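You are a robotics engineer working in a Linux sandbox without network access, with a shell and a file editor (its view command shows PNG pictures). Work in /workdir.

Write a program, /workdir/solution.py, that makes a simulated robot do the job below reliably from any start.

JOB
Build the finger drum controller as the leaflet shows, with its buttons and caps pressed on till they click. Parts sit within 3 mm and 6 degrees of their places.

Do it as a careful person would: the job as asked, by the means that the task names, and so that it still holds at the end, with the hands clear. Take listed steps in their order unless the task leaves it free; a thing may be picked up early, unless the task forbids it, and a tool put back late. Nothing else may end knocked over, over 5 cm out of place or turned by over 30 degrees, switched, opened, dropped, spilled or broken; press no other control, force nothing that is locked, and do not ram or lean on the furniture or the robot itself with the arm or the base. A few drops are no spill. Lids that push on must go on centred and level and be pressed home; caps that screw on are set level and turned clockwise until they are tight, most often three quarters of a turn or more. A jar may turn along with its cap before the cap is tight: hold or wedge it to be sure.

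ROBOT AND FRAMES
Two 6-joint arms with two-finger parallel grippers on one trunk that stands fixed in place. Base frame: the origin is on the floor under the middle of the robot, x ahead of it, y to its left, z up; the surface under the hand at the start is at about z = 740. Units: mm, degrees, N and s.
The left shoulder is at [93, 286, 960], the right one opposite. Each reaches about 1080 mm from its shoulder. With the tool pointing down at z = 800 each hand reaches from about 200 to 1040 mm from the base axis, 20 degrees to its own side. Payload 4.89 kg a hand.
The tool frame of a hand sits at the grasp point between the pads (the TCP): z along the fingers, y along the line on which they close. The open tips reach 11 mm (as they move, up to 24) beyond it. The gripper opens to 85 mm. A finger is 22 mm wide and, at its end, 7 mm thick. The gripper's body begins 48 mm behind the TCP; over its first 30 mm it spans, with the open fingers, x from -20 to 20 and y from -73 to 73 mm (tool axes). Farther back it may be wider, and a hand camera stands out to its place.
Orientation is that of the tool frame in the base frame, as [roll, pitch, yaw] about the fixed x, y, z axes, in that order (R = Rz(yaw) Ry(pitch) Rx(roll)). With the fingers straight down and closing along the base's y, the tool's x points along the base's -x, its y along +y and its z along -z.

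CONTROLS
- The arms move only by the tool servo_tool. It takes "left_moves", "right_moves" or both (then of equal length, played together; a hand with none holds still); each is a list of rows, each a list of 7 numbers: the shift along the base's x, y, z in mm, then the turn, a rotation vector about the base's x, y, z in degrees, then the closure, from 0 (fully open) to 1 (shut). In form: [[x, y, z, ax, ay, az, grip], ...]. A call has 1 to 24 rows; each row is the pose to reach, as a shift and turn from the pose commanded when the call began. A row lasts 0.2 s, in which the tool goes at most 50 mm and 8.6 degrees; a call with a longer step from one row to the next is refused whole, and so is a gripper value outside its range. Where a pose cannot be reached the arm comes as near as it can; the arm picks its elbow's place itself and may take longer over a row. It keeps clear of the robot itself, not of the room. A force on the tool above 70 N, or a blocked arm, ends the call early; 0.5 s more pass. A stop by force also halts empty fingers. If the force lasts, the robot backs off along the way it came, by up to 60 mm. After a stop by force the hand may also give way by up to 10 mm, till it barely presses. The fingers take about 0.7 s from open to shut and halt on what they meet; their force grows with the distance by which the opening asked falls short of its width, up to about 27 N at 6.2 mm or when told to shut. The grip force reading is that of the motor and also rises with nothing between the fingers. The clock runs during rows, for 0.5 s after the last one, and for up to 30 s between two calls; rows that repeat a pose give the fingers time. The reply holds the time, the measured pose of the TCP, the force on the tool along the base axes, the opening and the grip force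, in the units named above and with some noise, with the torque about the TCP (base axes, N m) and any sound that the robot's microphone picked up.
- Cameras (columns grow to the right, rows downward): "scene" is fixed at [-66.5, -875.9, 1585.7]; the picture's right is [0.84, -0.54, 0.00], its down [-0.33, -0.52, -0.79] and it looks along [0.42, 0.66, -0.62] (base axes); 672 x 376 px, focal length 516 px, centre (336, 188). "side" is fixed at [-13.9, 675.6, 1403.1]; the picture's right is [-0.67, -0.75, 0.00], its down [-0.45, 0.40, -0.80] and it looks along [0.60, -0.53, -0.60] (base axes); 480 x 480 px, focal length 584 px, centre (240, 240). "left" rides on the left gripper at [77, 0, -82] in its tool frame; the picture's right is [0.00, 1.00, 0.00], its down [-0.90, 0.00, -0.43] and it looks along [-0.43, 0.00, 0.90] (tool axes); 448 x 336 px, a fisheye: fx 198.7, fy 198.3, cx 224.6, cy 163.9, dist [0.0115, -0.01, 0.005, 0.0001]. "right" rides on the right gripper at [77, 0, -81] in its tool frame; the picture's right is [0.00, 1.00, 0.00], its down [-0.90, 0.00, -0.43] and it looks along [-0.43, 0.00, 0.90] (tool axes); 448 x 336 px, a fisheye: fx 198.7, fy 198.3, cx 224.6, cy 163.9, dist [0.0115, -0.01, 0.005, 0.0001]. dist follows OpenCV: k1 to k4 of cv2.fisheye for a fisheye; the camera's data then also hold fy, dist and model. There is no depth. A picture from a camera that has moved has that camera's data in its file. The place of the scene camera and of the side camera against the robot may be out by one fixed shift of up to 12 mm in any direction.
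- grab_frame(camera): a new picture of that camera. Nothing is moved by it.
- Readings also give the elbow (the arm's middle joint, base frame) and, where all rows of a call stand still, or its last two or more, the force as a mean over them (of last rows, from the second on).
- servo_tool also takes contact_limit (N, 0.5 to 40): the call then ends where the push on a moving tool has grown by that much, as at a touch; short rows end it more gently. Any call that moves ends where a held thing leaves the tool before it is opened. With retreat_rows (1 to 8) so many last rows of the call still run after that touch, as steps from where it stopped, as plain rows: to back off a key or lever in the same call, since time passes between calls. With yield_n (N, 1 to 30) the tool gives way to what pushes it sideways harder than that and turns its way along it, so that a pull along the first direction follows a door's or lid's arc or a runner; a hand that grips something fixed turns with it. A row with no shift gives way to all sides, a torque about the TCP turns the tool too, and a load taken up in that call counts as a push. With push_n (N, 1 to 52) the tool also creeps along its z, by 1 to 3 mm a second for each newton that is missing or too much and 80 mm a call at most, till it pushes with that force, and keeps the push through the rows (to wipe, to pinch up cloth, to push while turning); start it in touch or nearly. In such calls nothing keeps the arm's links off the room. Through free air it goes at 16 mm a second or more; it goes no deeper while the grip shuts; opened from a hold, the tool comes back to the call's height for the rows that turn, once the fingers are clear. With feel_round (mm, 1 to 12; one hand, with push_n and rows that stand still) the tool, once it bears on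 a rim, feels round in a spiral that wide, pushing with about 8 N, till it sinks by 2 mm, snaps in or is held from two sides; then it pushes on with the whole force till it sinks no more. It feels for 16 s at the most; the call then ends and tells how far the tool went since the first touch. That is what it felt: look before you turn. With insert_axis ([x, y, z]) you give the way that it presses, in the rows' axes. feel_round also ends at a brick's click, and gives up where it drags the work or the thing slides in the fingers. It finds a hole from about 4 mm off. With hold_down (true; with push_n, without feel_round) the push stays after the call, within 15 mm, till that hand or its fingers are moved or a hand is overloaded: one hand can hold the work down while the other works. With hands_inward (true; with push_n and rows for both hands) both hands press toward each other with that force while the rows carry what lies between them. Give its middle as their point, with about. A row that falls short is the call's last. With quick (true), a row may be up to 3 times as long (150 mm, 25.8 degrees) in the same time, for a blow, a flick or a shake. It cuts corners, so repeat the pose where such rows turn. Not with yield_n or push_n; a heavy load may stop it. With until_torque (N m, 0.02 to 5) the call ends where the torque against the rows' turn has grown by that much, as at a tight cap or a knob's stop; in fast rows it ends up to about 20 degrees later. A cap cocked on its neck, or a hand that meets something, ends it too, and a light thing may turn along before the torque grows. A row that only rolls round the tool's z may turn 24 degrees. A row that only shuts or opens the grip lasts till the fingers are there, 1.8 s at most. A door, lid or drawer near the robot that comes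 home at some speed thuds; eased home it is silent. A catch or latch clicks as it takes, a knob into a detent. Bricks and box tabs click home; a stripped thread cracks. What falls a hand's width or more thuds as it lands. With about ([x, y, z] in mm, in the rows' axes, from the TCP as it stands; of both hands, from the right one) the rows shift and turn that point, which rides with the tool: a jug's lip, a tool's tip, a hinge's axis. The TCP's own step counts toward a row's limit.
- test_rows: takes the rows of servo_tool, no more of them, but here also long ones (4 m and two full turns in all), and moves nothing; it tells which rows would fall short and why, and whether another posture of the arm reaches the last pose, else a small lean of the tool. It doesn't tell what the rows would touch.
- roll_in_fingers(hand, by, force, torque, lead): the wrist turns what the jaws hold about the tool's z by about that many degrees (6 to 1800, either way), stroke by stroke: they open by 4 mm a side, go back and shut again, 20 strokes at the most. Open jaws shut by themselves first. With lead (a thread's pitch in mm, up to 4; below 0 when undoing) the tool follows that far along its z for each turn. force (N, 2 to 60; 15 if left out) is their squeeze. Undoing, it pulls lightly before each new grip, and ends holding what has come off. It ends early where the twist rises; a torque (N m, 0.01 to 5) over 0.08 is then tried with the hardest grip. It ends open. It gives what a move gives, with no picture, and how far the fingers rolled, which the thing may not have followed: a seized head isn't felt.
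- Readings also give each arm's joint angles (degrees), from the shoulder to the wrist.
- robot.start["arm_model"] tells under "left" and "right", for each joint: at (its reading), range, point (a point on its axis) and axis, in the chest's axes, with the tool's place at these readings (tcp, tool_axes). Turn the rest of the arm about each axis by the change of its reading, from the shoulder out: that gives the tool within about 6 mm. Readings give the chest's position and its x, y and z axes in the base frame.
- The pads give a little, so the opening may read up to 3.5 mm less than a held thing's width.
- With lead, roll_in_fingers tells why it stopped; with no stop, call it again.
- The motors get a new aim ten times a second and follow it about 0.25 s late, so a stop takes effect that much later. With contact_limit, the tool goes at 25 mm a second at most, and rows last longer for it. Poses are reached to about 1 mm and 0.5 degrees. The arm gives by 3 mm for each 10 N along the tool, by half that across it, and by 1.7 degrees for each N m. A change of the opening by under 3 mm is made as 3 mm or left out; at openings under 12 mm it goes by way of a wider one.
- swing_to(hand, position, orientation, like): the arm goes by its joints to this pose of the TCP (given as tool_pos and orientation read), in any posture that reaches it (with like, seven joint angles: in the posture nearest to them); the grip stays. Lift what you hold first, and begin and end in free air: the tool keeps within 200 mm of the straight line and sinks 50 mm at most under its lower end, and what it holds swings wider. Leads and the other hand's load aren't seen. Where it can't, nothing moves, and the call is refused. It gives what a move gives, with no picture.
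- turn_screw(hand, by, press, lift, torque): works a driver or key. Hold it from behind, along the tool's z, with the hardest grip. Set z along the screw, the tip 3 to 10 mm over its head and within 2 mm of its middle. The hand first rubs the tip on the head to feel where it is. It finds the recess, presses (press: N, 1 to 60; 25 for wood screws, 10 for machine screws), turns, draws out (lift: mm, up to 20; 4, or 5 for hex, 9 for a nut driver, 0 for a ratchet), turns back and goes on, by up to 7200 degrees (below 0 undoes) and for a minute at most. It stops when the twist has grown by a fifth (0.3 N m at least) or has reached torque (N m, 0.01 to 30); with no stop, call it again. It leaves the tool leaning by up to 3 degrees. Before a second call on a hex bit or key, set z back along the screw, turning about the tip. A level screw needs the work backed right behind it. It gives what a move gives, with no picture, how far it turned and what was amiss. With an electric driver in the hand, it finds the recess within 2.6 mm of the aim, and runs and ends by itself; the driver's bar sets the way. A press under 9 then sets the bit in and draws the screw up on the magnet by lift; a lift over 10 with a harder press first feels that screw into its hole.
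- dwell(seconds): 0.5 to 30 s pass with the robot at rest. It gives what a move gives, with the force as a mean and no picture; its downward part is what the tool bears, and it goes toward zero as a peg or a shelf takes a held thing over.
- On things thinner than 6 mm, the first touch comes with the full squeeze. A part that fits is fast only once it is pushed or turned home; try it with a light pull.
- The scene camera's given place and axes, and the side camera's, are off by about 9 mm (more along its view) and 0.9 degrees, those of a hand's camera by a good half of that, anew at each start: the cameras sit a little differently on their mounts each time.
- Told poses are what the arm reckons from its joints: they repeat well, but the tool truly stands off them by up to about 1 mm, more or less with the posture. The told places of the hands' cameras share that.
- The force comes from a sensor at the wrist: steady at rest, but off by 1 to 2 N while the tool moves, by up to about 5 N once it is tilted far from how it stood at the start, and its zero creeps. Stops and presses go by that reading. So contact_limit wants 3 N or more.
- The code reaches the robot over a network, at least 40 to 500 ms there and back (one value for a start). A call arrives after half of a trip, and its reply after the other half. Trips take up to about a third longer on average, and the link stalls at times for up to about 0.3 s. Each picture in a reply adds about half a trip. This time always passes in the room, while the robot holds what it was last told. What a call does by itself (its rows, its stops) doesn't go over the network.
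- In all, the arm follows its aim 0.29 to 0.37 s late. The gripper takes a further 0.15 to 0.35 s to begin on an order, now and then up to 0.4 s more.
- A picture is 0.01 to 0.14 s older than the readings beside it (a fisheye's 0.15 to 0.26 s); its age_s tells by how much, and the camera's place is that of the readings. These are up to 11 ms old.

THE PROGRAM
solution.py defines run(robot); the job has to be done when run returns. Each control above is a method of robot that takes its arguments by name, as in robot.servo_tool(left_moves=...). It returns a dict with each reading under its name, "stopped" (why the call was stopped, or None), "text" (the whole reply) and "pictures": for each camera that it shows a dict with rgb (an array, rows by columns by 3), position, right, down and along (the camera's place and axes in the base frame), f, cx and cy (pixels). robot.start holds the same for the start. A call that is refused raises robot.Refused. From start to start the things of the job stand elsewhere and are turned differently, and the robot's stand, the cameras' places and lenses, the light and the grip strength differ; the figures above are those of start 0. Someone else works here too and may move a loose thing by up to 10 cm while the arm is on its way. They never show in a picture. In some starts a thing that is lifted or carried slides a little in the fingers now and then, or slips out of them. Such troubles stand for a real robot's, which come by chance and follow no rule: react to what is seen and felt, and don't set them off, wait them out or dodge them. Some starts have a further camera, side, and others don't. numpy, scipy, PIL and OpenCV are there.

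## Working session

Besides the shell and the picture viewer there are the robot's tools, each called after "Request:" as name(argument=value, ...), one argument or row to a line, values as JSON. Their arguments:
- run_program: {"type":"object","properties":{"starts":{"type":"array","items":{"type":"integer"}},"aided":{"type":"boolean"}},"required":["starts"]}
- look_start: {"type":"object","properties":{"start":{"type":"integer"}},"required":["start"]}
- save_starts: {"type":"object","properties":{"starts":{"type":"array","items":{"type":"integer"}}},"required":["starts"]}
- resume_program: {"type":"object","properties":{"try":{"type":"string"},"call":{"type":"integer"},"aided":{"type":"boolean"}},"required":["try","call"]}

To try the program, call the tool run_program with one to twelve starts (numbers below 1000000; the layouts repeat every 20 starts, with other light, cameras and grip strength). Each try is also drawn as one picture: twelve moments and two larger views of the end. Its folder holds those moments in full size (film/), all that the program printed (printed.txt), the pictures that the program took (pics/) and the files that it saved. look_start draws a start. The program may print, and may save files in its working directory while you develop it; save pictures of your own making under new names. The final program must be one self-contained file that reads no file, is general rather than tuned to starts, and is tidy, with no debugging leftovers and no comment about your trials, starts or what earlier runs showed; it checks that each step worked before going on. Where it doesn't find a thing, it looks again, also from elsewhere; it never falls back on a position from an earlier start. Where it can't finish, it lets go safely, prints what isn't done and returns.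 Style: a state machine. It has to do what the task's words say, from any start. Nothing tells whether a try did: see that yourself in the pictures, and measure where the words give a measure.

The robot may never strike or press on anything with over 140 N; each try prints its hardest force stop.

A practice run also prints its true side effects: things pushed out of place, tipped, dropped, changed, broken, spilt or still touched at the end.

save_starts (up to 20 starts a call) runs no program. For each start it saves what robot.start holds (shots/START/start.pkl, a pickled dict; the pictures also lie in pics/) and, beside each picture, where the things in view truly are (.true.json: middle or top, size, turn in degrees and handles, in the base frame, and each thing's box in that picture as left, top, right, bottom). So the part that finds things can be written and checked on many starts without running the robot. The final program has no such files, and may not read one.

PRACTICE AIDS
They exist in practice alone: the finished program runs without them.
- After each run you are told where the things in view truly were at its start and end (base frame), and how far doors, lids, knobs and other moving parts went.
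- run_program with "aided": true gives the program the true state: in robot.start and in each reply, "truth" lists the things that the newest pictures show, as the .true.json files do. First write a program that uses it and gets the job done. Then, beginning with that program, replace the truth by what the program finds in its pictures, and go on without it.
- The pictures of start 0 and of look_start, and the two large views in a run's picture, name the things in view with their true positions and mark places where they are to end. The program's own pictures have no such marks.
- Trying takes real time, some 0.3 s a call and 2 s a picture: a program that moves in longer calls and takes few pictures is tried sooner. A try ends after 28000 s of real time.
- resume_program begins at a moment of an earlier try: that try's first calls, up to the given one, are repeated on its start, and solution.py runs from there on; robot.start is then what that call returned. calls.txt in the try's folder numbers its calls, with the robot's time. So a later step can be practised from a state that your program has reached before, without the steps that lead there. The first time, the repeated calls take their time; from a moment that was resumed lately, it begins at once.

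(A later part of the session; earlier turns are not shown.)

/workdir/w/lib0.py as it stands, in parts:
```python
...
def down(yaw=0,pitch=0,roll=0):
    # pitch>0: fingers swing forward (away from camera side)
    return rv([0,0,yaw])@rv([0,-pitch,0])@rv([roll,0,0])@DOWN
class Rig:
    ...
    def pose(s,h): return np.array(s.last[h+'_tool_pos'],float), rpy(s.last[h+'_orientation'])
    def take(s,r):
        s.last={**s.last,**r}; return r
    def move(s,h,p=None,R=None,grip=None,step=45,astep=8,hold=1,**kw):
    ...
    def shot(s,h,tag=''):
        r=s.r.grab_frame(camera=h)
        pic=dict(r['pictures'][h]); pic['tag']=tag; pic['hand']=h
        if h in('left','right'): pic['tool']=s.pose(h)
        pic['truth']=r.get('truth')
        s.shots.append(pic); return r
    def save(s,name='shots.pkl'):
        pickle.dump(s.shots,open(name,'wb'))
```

Request:
run_program(
  starts=[0],
  aided=true,
)

```text
start 0: the program ran to its end; ended at 27 s after 28 calls; force stops 0; side effects: none; picture: runs/003_start0/film.png
truly, at the start (base frame, mm): controller case middle [638.0, 75.0, 766.0], turned -90.0 degrees; green circuit board middle [643.0, -187.0, 766.0], turned -90.0 degrees; cream top panel middle [638.0, 340.0, 765.0], turned -90.0 degrees; red arcade button middle [398.0, 211.0, 753.0], turned -78.0 degrees; yellow arcade button middle [481.0, 445.0, 762.0], turned -136.0 degrees; blue arcade button middle [485.0, 188.0, 762.0], turned 68.0 degrees; blue arcade button middle [440.0, 283.0, 762.0], turned -104.0 degrees; red arcade button middle [343.0, 383.0, 753.0], turned -106.0 degrees; yellow arcade button middle [479.0, 368.0, 762.0], turned -158.0 degrees; silver encoder cap middle [446.0, 19.0, 757.0], turned 40.0 degrees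; silver encoder cap middle [499.0, -38.0, 757.0], turned 178.0 degrees; silver encoder cap middle [487.0, -186.0, 757.0], turned 116.0 degrees; silver encoder cap middle [602.0, -332.0, 748.0], turned 87.0 degrees; orange fader cap middle [496.0, -330.0, 747.0], turned -115.0 degrees; grey project board middle [593.0, 75.0, 748.0], turned -90.0 degrees; teal band t-shirt middle [628.0, 669.0, 776.0], its own corners (two of the hem, then the upper outer ends) [[623.0, 748.0, 745.0], [631.0, 676.0, 745.0], [529.0, 619.0, 745.0], [704.0, 723.0, 745.0]], the middle of its top edge [605.0, 585.0, 749.0], 21% lying open
truly, at the end (base frame, mm): controller case middle [638.0, 75.0, 766.0], turned -90.0 degrees; green circuit board middle [643.0, -187.0, 766.0], turned -90.0 degrees; cream top panel middle [638.0, 340.0, 765.0], turned -90.0 degrees; red arcade button middle [398.0, 211.0, 753.0], turned -78.0 degrees; yellow arcade button middle [481.0, 445.0, 762.0], turned -136.0 degrees; blue arcade button middle [485.0, 188.0, 762.0], turned 68.0 degrees; blue arcade button middle [440.0, 283.0, 762.0], turned -104.0 degrees; red arcade button middle [343.0, 383.0, 753.0], turned -106.0 degrees; yellow arcade button middle [479.0, 368.0, 762.0], turned -158.0 degrees; silver encoder cap middle [446.0, 19.0, 757.0], turned 40.0 degrees; silver encoder cap middle [499.0, -38.0, 757.0], turned 178.0 degrees; silver encoder cap middle [487.0, -186.0, 757.0], turned 116.0 degrees; silver encoder cap middle [602.0, -332.0, 748.0], turned 87.0 degrees; orange fader cap middle [496.0, -330.0, 747.0], turned -115.0 degrees; grey project board middle [593.0, 75.0, 748.0], turned -90.0 degrees; teal band t-shirt middle [628.0, 669.0, 776.0], its own corners (two of the hem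, then the upper outer ends) [[623.0, 748.0, 745.0], [631.0, 676.0, 745.0], [529.0, 619.0, 745.0], [704.0, 723.0, 745.0]], the middle of its top edge [605.0, 585.0, 749.0], 21% lying open
truly, parts that move: cooler swing button slides from 0 (shut) to 1 (open) mm: -0 at the start, -0 to -0 on the way, -0 at the end; cooler cool button slides from 0 (shut) to 1 (open) mm: -0 at the start, -0 to -0 on the way, -0 at the end
ue: [0.03, -0.02, 0.02]
left_opening: 85.1
left_finger_force: 0.1
left_joint angles: [-19.0, -0.6, 0.0, 99.8, 99.2, 90.0, -19.2]
left_elbow: [58.0, 412.1, 1385.1]
right_tool_pos: [700.2, -19.9, 960.5]
right_orientation: [179.9, 29.9, -179.9]
right_wrist_force: [-0.3, 0.1, -0.7]
right_torque: [-0.03, -0.1, 0.03]
right_opening: 85.1
right_finger_force: 0.1
right_joint angles: [25.8, 30.6, 0.0, 90.4, 148.4, 102.4, 22.6]
right_elbow: [251.9, -320.1, 1326.0]
right joints allow a turn about the tool's z of: [150.0, -190.0]
chest position: [0.0, 0.1, 960.0]
chest axes: [[1.0, 0.0001, 0.0001], [-0.0001, 1.0, 0.0], [-0.0001, 0.0, 1.0]]
['stopped', 'text', 't', 'left_tool_pos', 'left_orientation', 'left_wrist_force', 'left_torque', 'left_opening', 'left_finger_force', 'left_joint angles', 'left_elbow', 'right_tool_pos', 'right_orientation', 'right_wrist_force', 'right_torque', 'right_opening', 'right_finger_force', 'right_joint angles', 'right_elbow', "right joints allow a turn about the tool's z of", 'chest position', 'chest axes', 'truth', 'pictures']
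taken
['stopped', 'text', 'taken', 'truth', 'pictures']
right -> [750. 100. 900.] err [-0.1 -0.5 -0.9] [-0.2 -0.1 -0.1] F [-0.5, 0.9, -1.5] op 85.1 None t 5.1 []
right -> [740. -20. 860.] err [0.1 0.  0.5] [ 0.3 -0.   0. ] F [0.4, 0.6, -0.9] op 85.1 None t 6.6 []
right -> [ 750. -120.  900.] err [-0.5  0.1 -0.3] [-0.1  0.2  0.1] F [0.4, 0.5, -0.7] op 85.1 None t 8.2 []
right -> [ 660. -187.  850.] err [0.4 0.3 0.6] [ 0.1 -0.2  0.1] F [-0.2, 0.4, 0.6] op 85.1 None t 9.9 []
right -> [ 660. -187.  810.] err [-0.5 -0.5  0.3] [-0.3 -0.2 -0.2] F [-1.5, 0.4, 1.4] op 85.1 None t 11.4 []
right -> [660.  75. 850.] err [ 0.8  0.4 -0.7] [-0.1  0.3  0. ] F [-0.6, 0.3, 0.5] op 85.1 None t 13.6 []
right -> [660.  75. 810.] err [-0.4  0.2  0.5] [ 0.3 -0.1 -0.1] F [-0.6, -0.2, 0.7] op 85.1 None t 15.2 []
right -> [500. -38. 800.] err [ 0.3 -0.7 -0.3] [-0.2 -0.   0.4] F [-0.8, 0.9, 0.0] op 85.1 None t 17.1 []
right -> [ 496. -330.  790.] err [-0.1  0.3 -0.1] [-0.1  0.  -0. ] F [-0.9, 0.8, 0.7] op 85.1 None t 19.4 []
right -> [ 496. -330. 1000.] err [-0.6  0.4  0.1] [-0.1  0.  -0. ] F [-0.9, 0.2, -0.4] op 85.1 None t 21.4 []
left -> [660. 340. 850.] err [ 0.5 -0.1  0.1] [ 0.   0.1 -0.2] F [-0.2, 0.1, -0.4] op 85.1 None t 23.6 []
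left -> [660. 340. 810.] err [-0.6  1.   0. ] [-0.2 -0.1  0.2] F [-0.1, -0.2, -0.7] op 85.1 None t 25.2 []
left -> [479. 368. 800.] err [ 0.1 -0.5  0.1] [0.2 0.2 0.3] F [0.7, -0.6, -0.8] op 85.1 None t 27.2 []
```

```bash
cd /workdir; ls -R runs/003_start0 | head -70; head -c 1500 runs/003_start0/printed.txt; cat runs/003_start0/calls.txt | head -8; cat > w/mont.py <<'E'
import sys,pickle,cv2,numpy as np
def mont(ims,cols,sc=1):
    ims=[cv2.resize(i,None,fx=sc,fy=sc,interpolation=cv2.INTER_CUBIC) for i in ims]
    H=max(i.shape[0] for i in ims);W=max(i.shape[1] for i in ims)
    ims=[cv2.copyMakeBorder(i,0,H-i.shape[0],0,W-i.shape[1],cv2.BORDER_CONSTANT) for i in ims]
    while len(ims)%cols: ims.append(ims[0]*0)
    return np.vstack([np.hstack(ims[i:i+cols]) for i in range(0,len(ims),cols)])
if __name__=='__main__':
    S=pickle.load(open(sys.argv[1],'rb'))
    idx=eval(sys.argv[2]); cols=int(sys.argv[3]); sc=float(sys.argv[4])
    cv2.imwrite('/workdir/w/m.png',mont([S[i]['rgb'][:,:,::-1] for i in idx],cols,sc))
E
find . -name 'shots.pkl'; python3 w/mont.py $(find . -name shots.pkl | head -1) "range(4)" 2 2
```

```text
runs/003_start0:
calls.txt
film
film.png
pics
printed.txt
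shots.pkl
solution.py

runs/003_start0/film:
00_0s.png
01_0s.png
02_5s.png
03_5s.png
04_11s.png
05_11s.png
06_17s.png
07_17s.png
08_24s.png
09_24s.png
10_27s.png
11_27s.png

runs/003_start0/pics:
000_left.json
000_left.png
000_right.json
000_right.png
000_scene.json
000_scene.png
000_side.json
000_side.png
003_right.json
003_right.png
006_right.json
006_right.png
008_right.json
008_right.png
010_right.json
010_right.png
012_right.json
012_right.png
015_right.json
015_right.png
017_right.json
017_right.png
019_right.json
019_right.png
022_right.json
022_right.png
024_right.json
024_right.png
028_left.json
028_left.png
030_left.json
030_left.png
032_left.json
032_left.png
/workdir/runs/003_start0
[{'name': 'controller case', 'centre': [638.0, 75.0, 766.0], 'size': [232.0, 163.0, 34.0], 'yaw': -90.0, 'tilt': 0, 'foot_top_z': [749.0, 783.0]}, {'name': 'green circuit board', 'centre': [643.0, -187.0, 766.0], 'size': [194.0, 138.0, 34.0], 'yaw': -90.0, 'tilt': 0, 'foot_top_z': [749.0, 783.0]}, {'name': 'cream top panel', 'centre': [638.0, 340.0, 765.0], 'size': [210.0, 152.0, 17.0], 'yaw': -90.0, 'tilt': 0, 'foot_top_z': [757.0, 774.0]}, {'name': 'red arcade button', 'centre': [398.0, 211.0, 753.0], 'size': [29.0, 29.0, 27.0], 'yaw': -78.0, 'tilt': 0, 'foot_top_z': [740.0, 767.0]}, {'name': 'yellow arcade button', 'centre': [481.0, 445.0, 762.0], 'size': [29.0, 29.0, 27.0], 'yaw': -136.0, 'tilt': 0, 'foot_top_z': [749.0, 776.0]}, {'name': 'blue arcade button', 'centre': [485.0, 188.0, 762.0], 'size': [29.0, 29.0, 27.0], 'yaw': 68.0, 'tilt': 0, 'foot_top_z': [749.0, 776.0]}, {'name': 'blue arcade button', 'centre': [440.0, 283.0, 762.0], 'size': [29.0, 29.0, 27.0], 'yaw': -104.0, 'tilt': 0, 'foot_top_z': [749.0, 776.0]}, {'name': 'red arcade button', 'centre': [343.0, 383.0, 753.0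], 'size': [29.0, 29.0, 27.0], 'yaw': -106.0, 'tilt': 0, 'foot_top_z': [740.0, 767.0]}, {'name': 'yellow arcade button', 'centre': [479.0, 368.0, 762.0], 'size': [29.0, 29.0, 27.0], 'yaw': -158.0, 'tilt': 0, 'foot_top_z': [749.0, 776.0]}, {'name': 'silver encoder cap', 'centre': [446.0, 19.0, 757.0], 'size': [19.0, 19.0, 17.0], 'yaw': 40.0, 'tilt': 0, 'foot_top_z': [749.0,1 1.3 s servo_tool
2 3.3 s servo_tool
3 3.4 s grab_frame
4 5.1 s servo_tool
5 5.1 s grab_frame
6 6.6 s servo_tool
7 6.7 s grab_frame
8 8.2 s servo_tool
./runs/003_start0/shots.pkl
```

View /workdir/w/m.png

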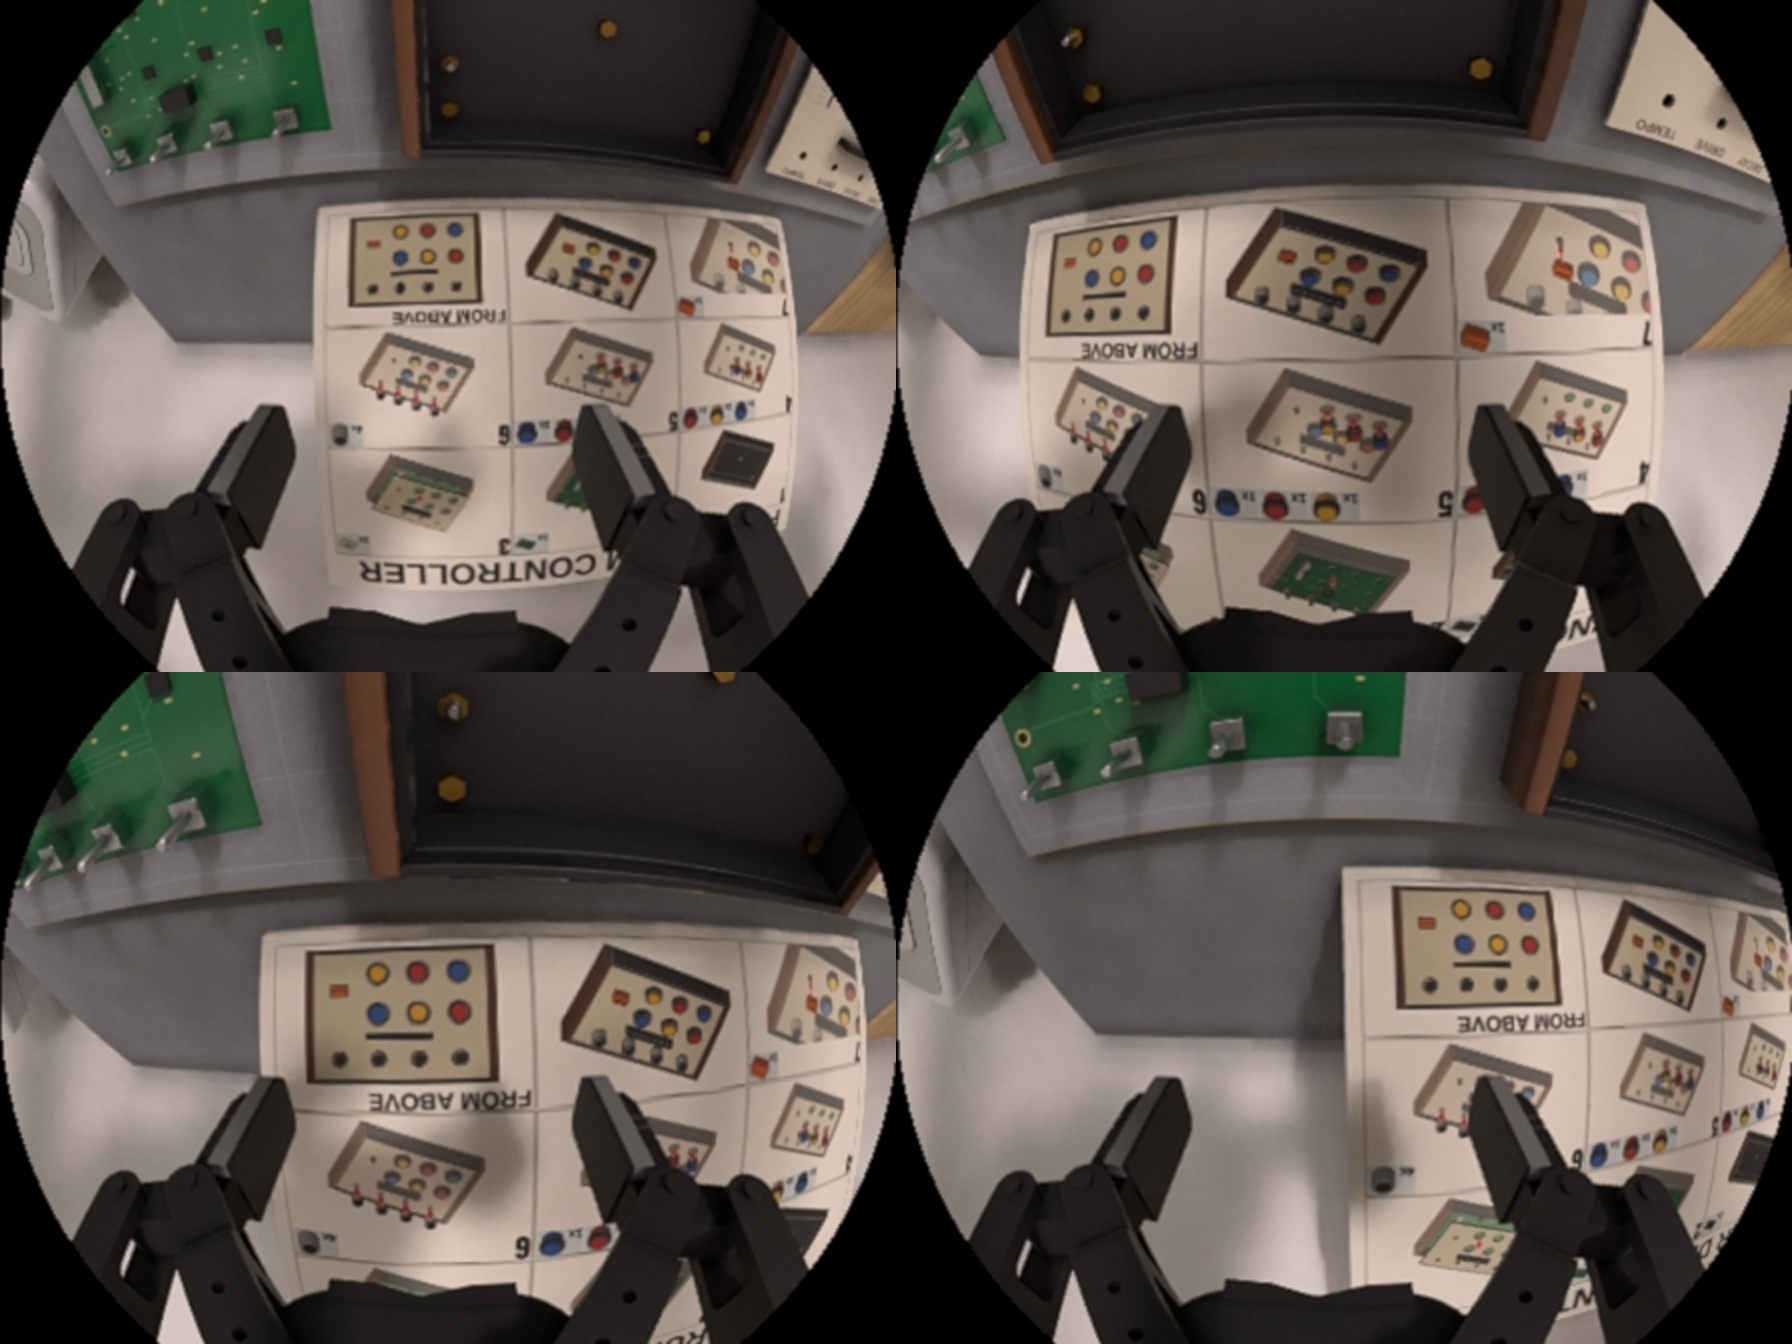

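```bash
cd /workdir; python3 w/mont.py runs/003_start0/shots.pkl "range(4,8)" 2 2; cp w/m.png w/m1.png; python3 w/mont.py runs/003_start0/shots.pkl "[8,9,10,12]" 2 2
```

```text
(no output)
```

View /workdir/w/m1.png

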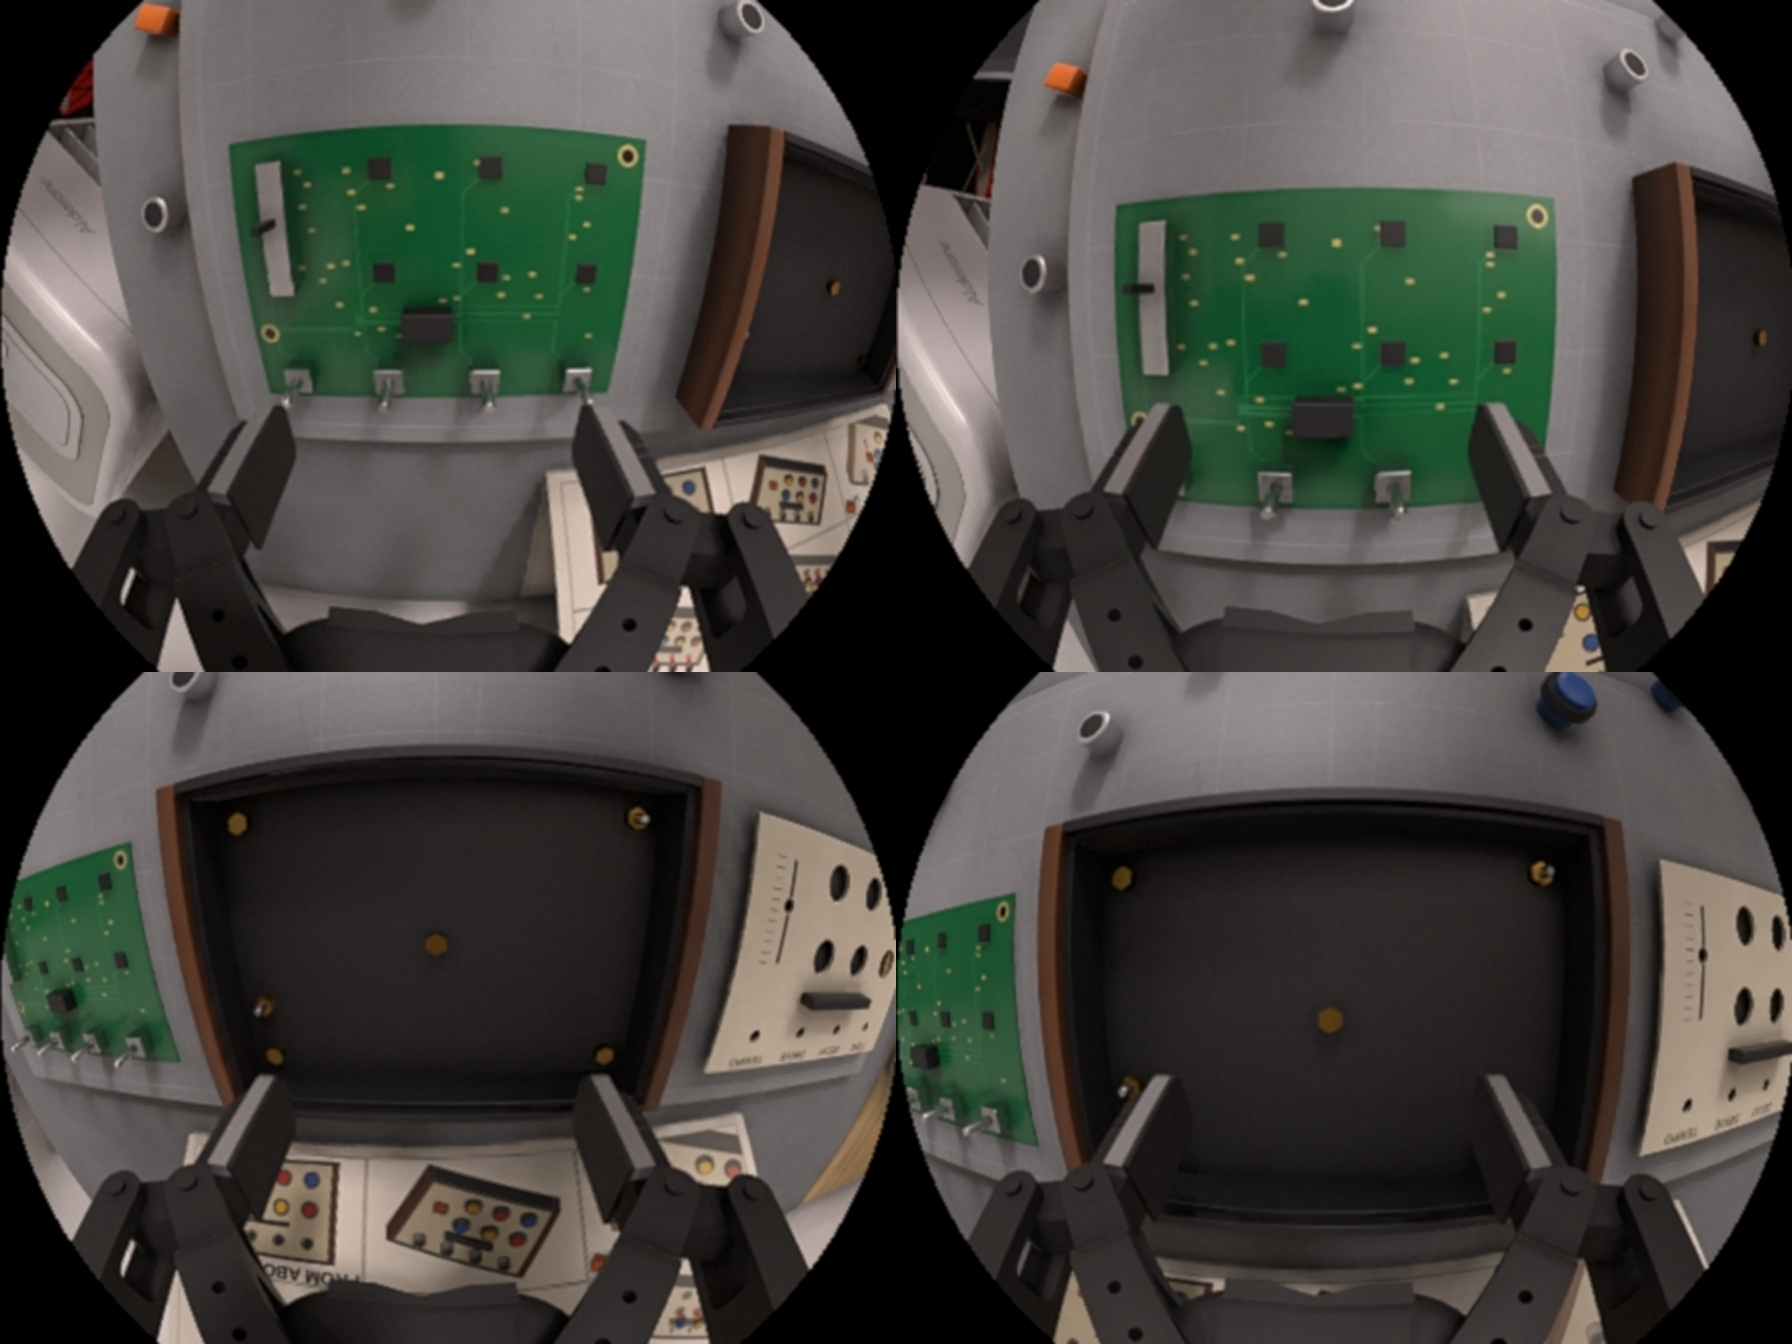

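View /workdir/w/m.png

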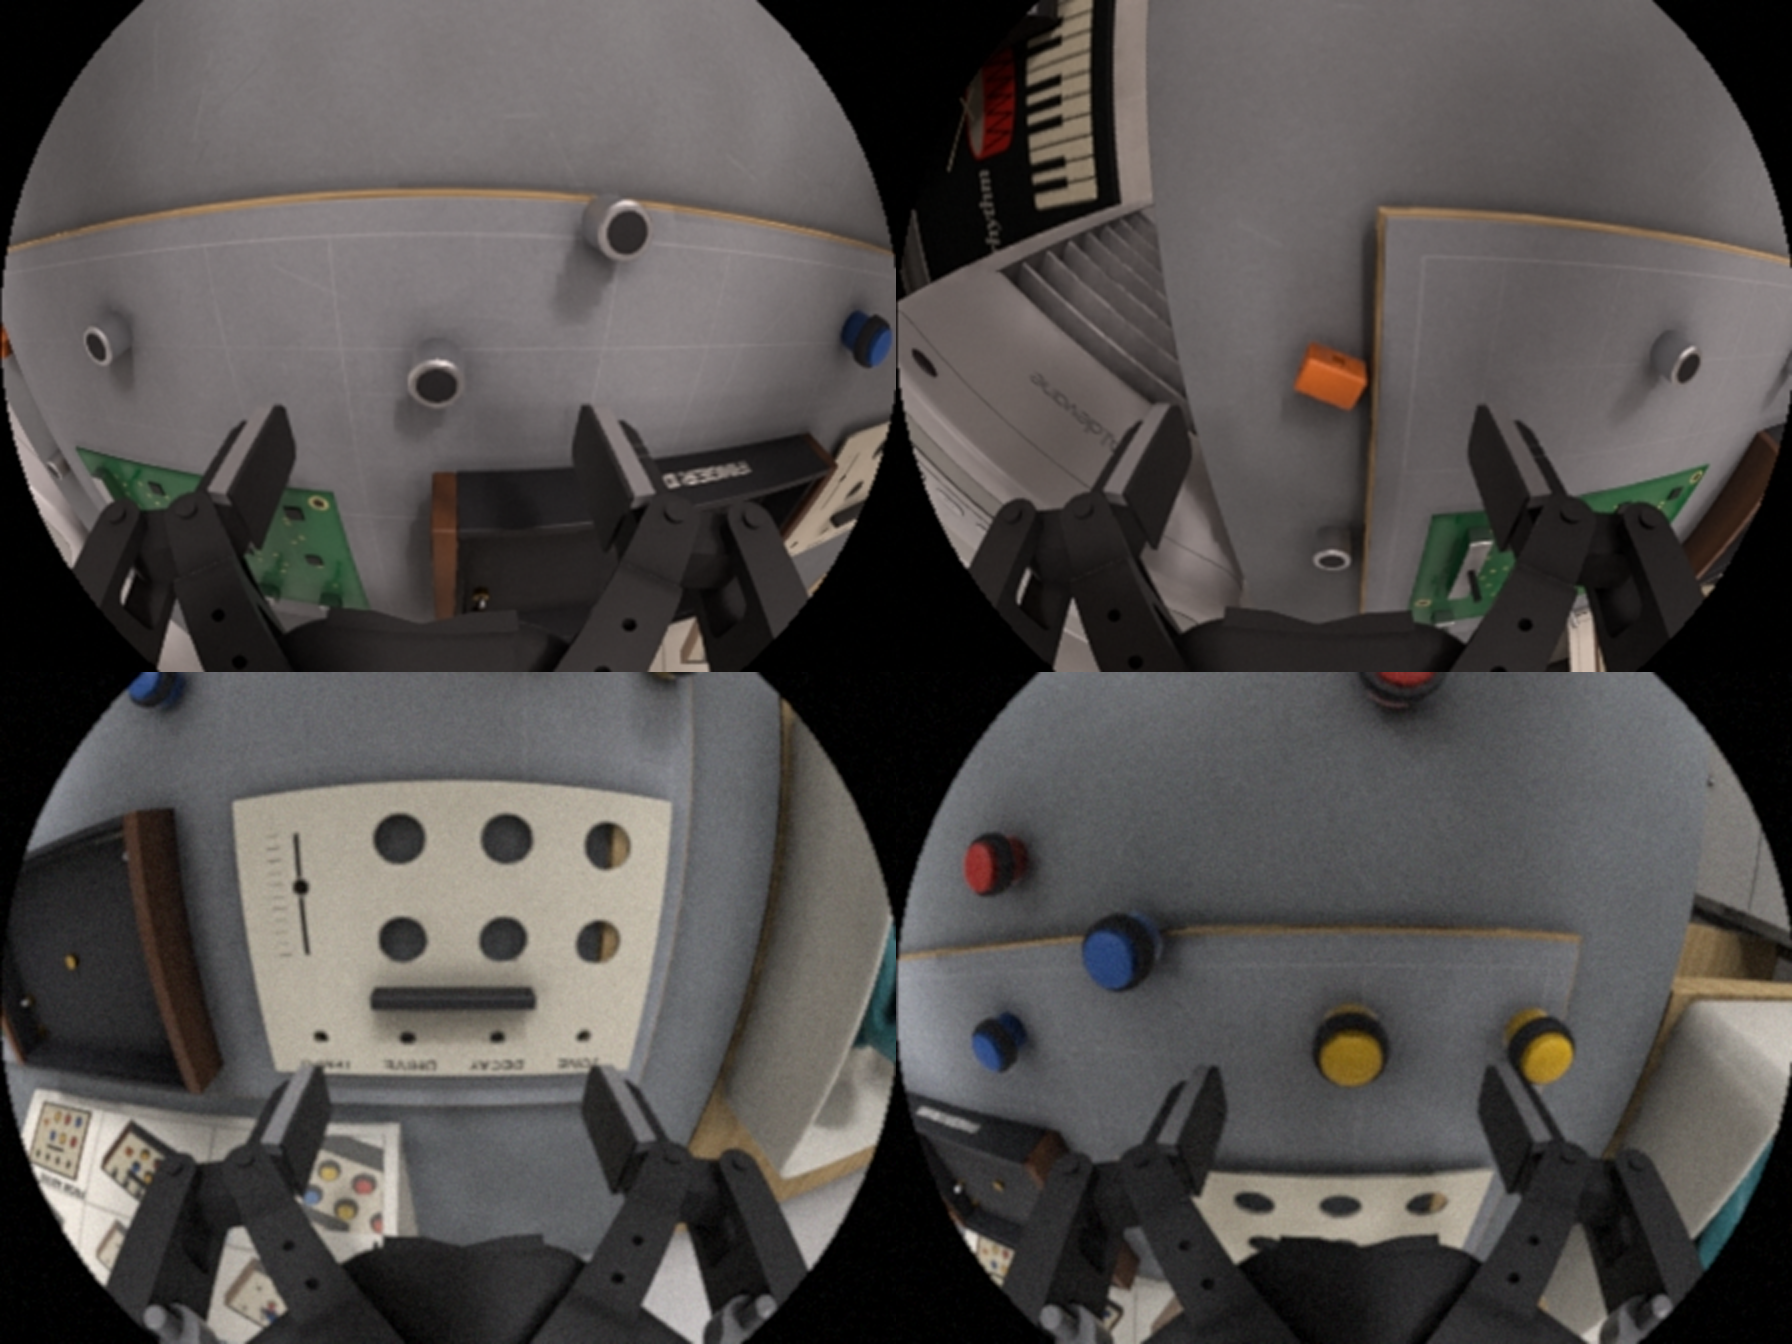

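```bash
cd /workdir; cat > solution.py <<'E'
import sys,os
sys.path.insert(0,'/workdir/w')
from lib0 import *
def view(g,h,target,dist,yaw,pitch,roll=0,tag=''):
    R=down(yaw,pitch,roll)
    ax=R@np.array([-0.43,0,0.90]); cam=np.array(target)-ax*dist
    p=cam-R@np.array([77,0,-82.])
    g.move(h,p,R,hold=2); g.shot(h,tag)
def run(robot):
    g=Rig(robot)
    g.move('left',[500,480,1050])
    V=[(0,-25,0),(0,0,0),(60,-10,0),(120,-25,0),(90,5,0),(0,-10,20),(-60,-10,0),(-120,-25,0),(-90,5,0),(0,-10,-20)]
    for y,p,r in V: view(g,'right',[655,-187,750],190,y,p,r,'pcb')
    for y,p,r in V: view(g,'right',[650,75,755],200,y,p,r,'case')
    # small moves
    for d in [0.3,0.3,0.3,-0.3,-0.3,-0.3,0,0,1,1,-1,-1,5,-5,20,-20]:
        p0,_=g.pose('right')
        r=g.take(robot.servo_tool(right_moves=[[d,0,0,0,0,0,0]]*2))
        print(d,(g.pose('right')[0]-p0).round(2),g.pose('right')[0],r['right_orientation'])
    g.move('right',[500,-300,1000],down())
    for y,p,r in V: view(g,'left',[650,75,755],200,y,p,r,'case')
    for y,p,r in V: view(g,'left',[650,340,760],190,y,p,r,'panel')
    g.save()
E
```

```text
(no output)
```

Request:
run_program(
  starts=[0],
  aided=true,
)

```text
start 0: the program ran to its end; ended at 131 s after 98 calls; force stops 0; side effects: none; picture: runs/004_start0/film.png
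truly, at the start (base frame, mm): controller case middle [638.0, 75.0, 766.0], turned -90.0 degrees; green circuit board middle [643.0, -187.0, 766.0], turned -90.0 degrees; cream top panel middle [638.0, 340.0, 765.0], turned -90.0 degrees; red arcade button middle [398.0, 211.0, 753.0], turned -78.0 degrees; yellow arcade button middle [481.0, 445.0, 762.0], turned -136.0 degrees; blue arcade button middle [485.0, 188.0, 762.0], turned 68.0 degrees; blue arcade button middle [440.0, 283.0, 762.0], turned -104.0 degrees; red arcade button middle [343.0, 383.0, 753.0], turned -106.0 degrees; yellow arcade button middle [479.0, 368.0, 762.0], turned -158.0 degrees; silver encoder cap middle [446.0, 19.0, 757.0], turned 40.0 degrees; silver encoder cap middle [499.0, -38.0, 757.0], turned 178.0 degrees; silver encoder cap middle [487.0, -186.0, 757.0], turned 116.0 degrees; silver encoder cap middle [602.0, -332.0, 748.0], turned 87.0 degrees; orange fader cap middle [496.0, -330.0, 747.0], turned -115.0 degrees; grey project board middle [593.0, 75.0, 748.0], turned -90.0 degrees; teal band t-shirt middle [628.0, 669.0, 776.0], its own corners (two of the hem, then the upper outer ends) [[623.0, 748.0, 745.0], [631.0, 676.0, 745.0], [529.0, 619.0, 745.0], [704.0, 723.0, 745.0]], the middle of its top edge [605.0, 585.0, 749.0], 21% lying open
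truly, at the end (base frame, mm): controller case middle [638.0, 75.0, 766.0], turned -90.0 degrees; green circuit board middle [643.0, -187.0, 766.0], turned -90.0 degrees; cream top panel middle [638.0, 340.0, 765.0], turned -90.0 degrees; red arcade button middle [398.0, 211.0, 753.0], turned -78.0 degrees; yellow arcade button middle [481.0, 445.0, 762.0], turned -136.0 degrees; blue arcade button middle [485.0, 188.0, 762.0], turned 68.0 degrees; blue arcade button middle [440.0, 283.0, 762.0], turned -104.0 degrees; red arcade button middle [343.0, 383.0, 753.0], turned -106.0 degrees; yellow arcade button middle [479.0, 368.0, 762.0], turned -158.0 degrees; silver encoder cap middle [446.0, 19.0, 757.0], turned 40.0 degrees; silver encoder cap middle [499.0, -38.0, 757.0], turned 178.0 degrees; silver encoder cap middle [487.0, -186.0, 757.0], turned 116.0 degrees; silver encoder cap middle [602.0, -332.0, 748.0], turned 87.0 degrees; orange fader cap middle [496.0, -330.0, 747.0], turned -115.0 degrees; teal band t-shirt middle [628.0, 669.0, 776.0], its own corners (two of the hem, then the upper outer ends) [[623.0, 748.0, 745.0], [631.0, 676.0, 745.0], [529.0, 619.0, 745.0], [704.0, 723.0, 745.0]], the middle of its top edge [605.0, 585.0, 749.0], 21% lying open; shirt basket middle [618.0, 672.0, 785.0], turned 180.0 degrees
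07.6 847.2] [-159.9, -9.7, 179.9]
-5 [-4.6  0.5  0.1] [658.  108.1 847.3] [-159.9, -9.7, 179.9]
20 [19.3  0.5 -0.5] [677.3 108.6 846.8] [-159.9, -9.7, 179.9]
-20 [-19.9  -0.3   0.7] [657.4 108.3 847.5] [-159.9, -9.7, 179.9]
right -> [ 500. -300. 1000.] err [ 0.  -0.4 -0.6] [ 0.2 -0.2  0.2] F [-0.2, 0.3, -0.4] op 85.1 None t 75.8 []
left -> [683.3  75.  847.6] err [-0.1  0.1 -0.3] [ 0.1 -0.  -0. ] F [0.1, -0.1, -1.0] op 85.1 None t 79.0 []
left -> [641.  75. 853.] err [0.2 0.6 0.4] [-0.2  0.2  0. ] F [0.5, 0.0, -0.1] op 85.1 None t 81.0 []
left -> [654.1  82.1 853.1] err [-0.1 -0.3 -0.5] [ 0.2 -0.   0.2] F [-0.4, 0.5, -0.8] op 85.1 None t 83.7 []
left -> [633.4 103.8 847.6] err [-0.1  0.2  1. ] [-0.   0.  -0.3] F [0.2, 0.3, -0.6] op 85.1 None t 86.5 []
left -> [650.   57.5 851.8] err [-0.2  0.  -0.5] [-0.2 -0.1  0.3] F [0.3, 0.3, -1.0] op 85.1 None t 88.8 []
left -> [657.1  41.5 847.3] err [ 0.5 -0.1 -0.3] [-0.4 -0.1 -0.1] F [0.1, -0.2, -0.8] op 85.1 None t 92.4 []
left -> [654.1  67.9 853.1] err [ 0.2 -0.1  0.3] [ 0.3 -0.4  0. ] F [0.5, -0.5, -0.2] op 85.1 None t 95.1 []
left -> [633.4  46.2 847.6] err [-0.5 -0.1 -0.1] [0.2 0.3 0.1] F [0.4, -0.2, -0.8] op 85.1 None t 97.9 []
left -> [650.   92.5 851.8] err [0.  0.1 0.5] [-0.1 -0.  -0. ] F [-0.1, 0.2, -1.1] op 85.1 None t 100.2 []
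left -> [657.1 108.5 847.3] err [-0.1  0.2 -0.1] [ 0.2 -0.1 -0.3] F [-0.2, 0.1, -1.1] op 85.1 None t 103.7 []
left -> [683.4 340.  842.6] err [ 0.3  0.4 -0.8] [ 0.  -0.1  0.3] F [0.3, 0.1, -0.9] op 85.1 None t 106.1 []
left -> [645.3 340.  849. ] err [ 0.1 -0.6  0.3] [-0.   0.3  0.2] F [0.4, -0.1, -0.8] op 85.1 None t 108.0 []
left -> [655.4 349.4 848.5] err [-0.   0.2  0.2] [ 0.3 -0.3 -0.1] F [0.0, 0.3, -1.1] op 85.1 None t 110.8 []
left -> [633.3 368.9 842.6] err [-0.4 -0.4 -0.1] [-0.1 -0.2 -0.4] F [-0.6, 0.9, -1.2] op 85.1 None t 113.5 []
left -> [650.  327.6 848.3] err [-0.2  0.   0.5] [-0.2 -0.2  0.3] F [0.3, 0.4, -0.8] op 85.1 None t 115.8 []
left -> [659.9 309.6 843.2] err [ 0.1  0.4 -0.2] [0.3 0.  0. ] F [0.4, 0.3, -0.1] op 85.1 None t 119.4 []
left -> [655.4 330.6 848.5] err [ 0.6 -0.4  0. ] [-0.4  0.  -0.1] F [0.2, -0.4, -0.6] op 85.1 None t 122.2 []
left -> [633.3 311.1 842.6] err [-0.5  0.2 -0.4] [-0.1  0.   0.2] F [0.6, -0.1, 0.5] op 85.1 None t 125.0 []
left -> [650.  352.4 848.3] err [0.6 0.1 0.4] [ 0.3 -0.1 -0.2] F [0.5, 0.1, -0.8] op 85.1 None t 127.4 []
left -> [659.9 370.4 843.2] err [-0.6  0.3 -0.5] [-0.  -0.2 -0. ] F [-0.3, -0.7, -1.1] op 85.1 None t 131.0 []
```

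```bash
cd /workdir; grep -v -- '->' runs/004_start0/printed.txt; python3 w/mont.py runs/004_start0/shots.pkl "[0,2,3,4,10,12,13,14,30,32,33,34]" 4 1
```

```text
0.3 [0. 0. 0.] [657.8 108.  847.3] [-159.9, -9.7, 179.9]
0.3 [0. 0. 0.] [657.8 108.  847.3] [-159.9, -9.7, 179.9]
0.3 [0. 0. 0.] [657.8 108.  847.3] [-159.9, -9.7, 179.9]
-0.3 [0. 0. 0.] [657.8 108.  847.3] [-159.9, -9.7, 179.9]
-0.3 [0. 0. 0.] [657.8 108.  847.3] [-159.9, -9.7, 179.9]
-0.3 [0. 0. 0.] [657.8 108.  847.3] [-159.9, -9.7, 179.9]
0 [0. 0. 0.] [657.8 108.  847.3] [-159.9, -9.7, 179.9]
0 [0. 0. 0.] [657.8 108.  847.3] [-159.9, -9.7, 179.9]
1 [ 1.4  0.4 -0.3] [659.2 108.4 847. ] [-159.9, -9.7, 179.9]
1 [0.  0.1 0.2] [659.2 108.5 847.2] [-159.9, -9.7, 179.9]
-1 [-0.1  0.   0. ] [659.1 108.5 847.2] [-159.9, -9.7, 179.9]
-1 [-1.6 -0.3  0. ] [657.5 108.2 847.2] [-159.9, -9.7, 179.9]
5 [ 5.1 -0.6  0. ] [662.6 107.6 847.2] [-159.9, -9.7, 179.9]
-5 [-4.6  0.5  0.1] [658.  108.1 847.3] [-159.9, -9.7, 179.9]
20 [19.3  0.5 -0.5] [677.3 108.6 846.8] [-159.9, -9.7, 179.9]
-20 [-19.9  -0.3   0.7] [657.4 108.3 847.5] [-159.9, -9.7, 179.9]
```

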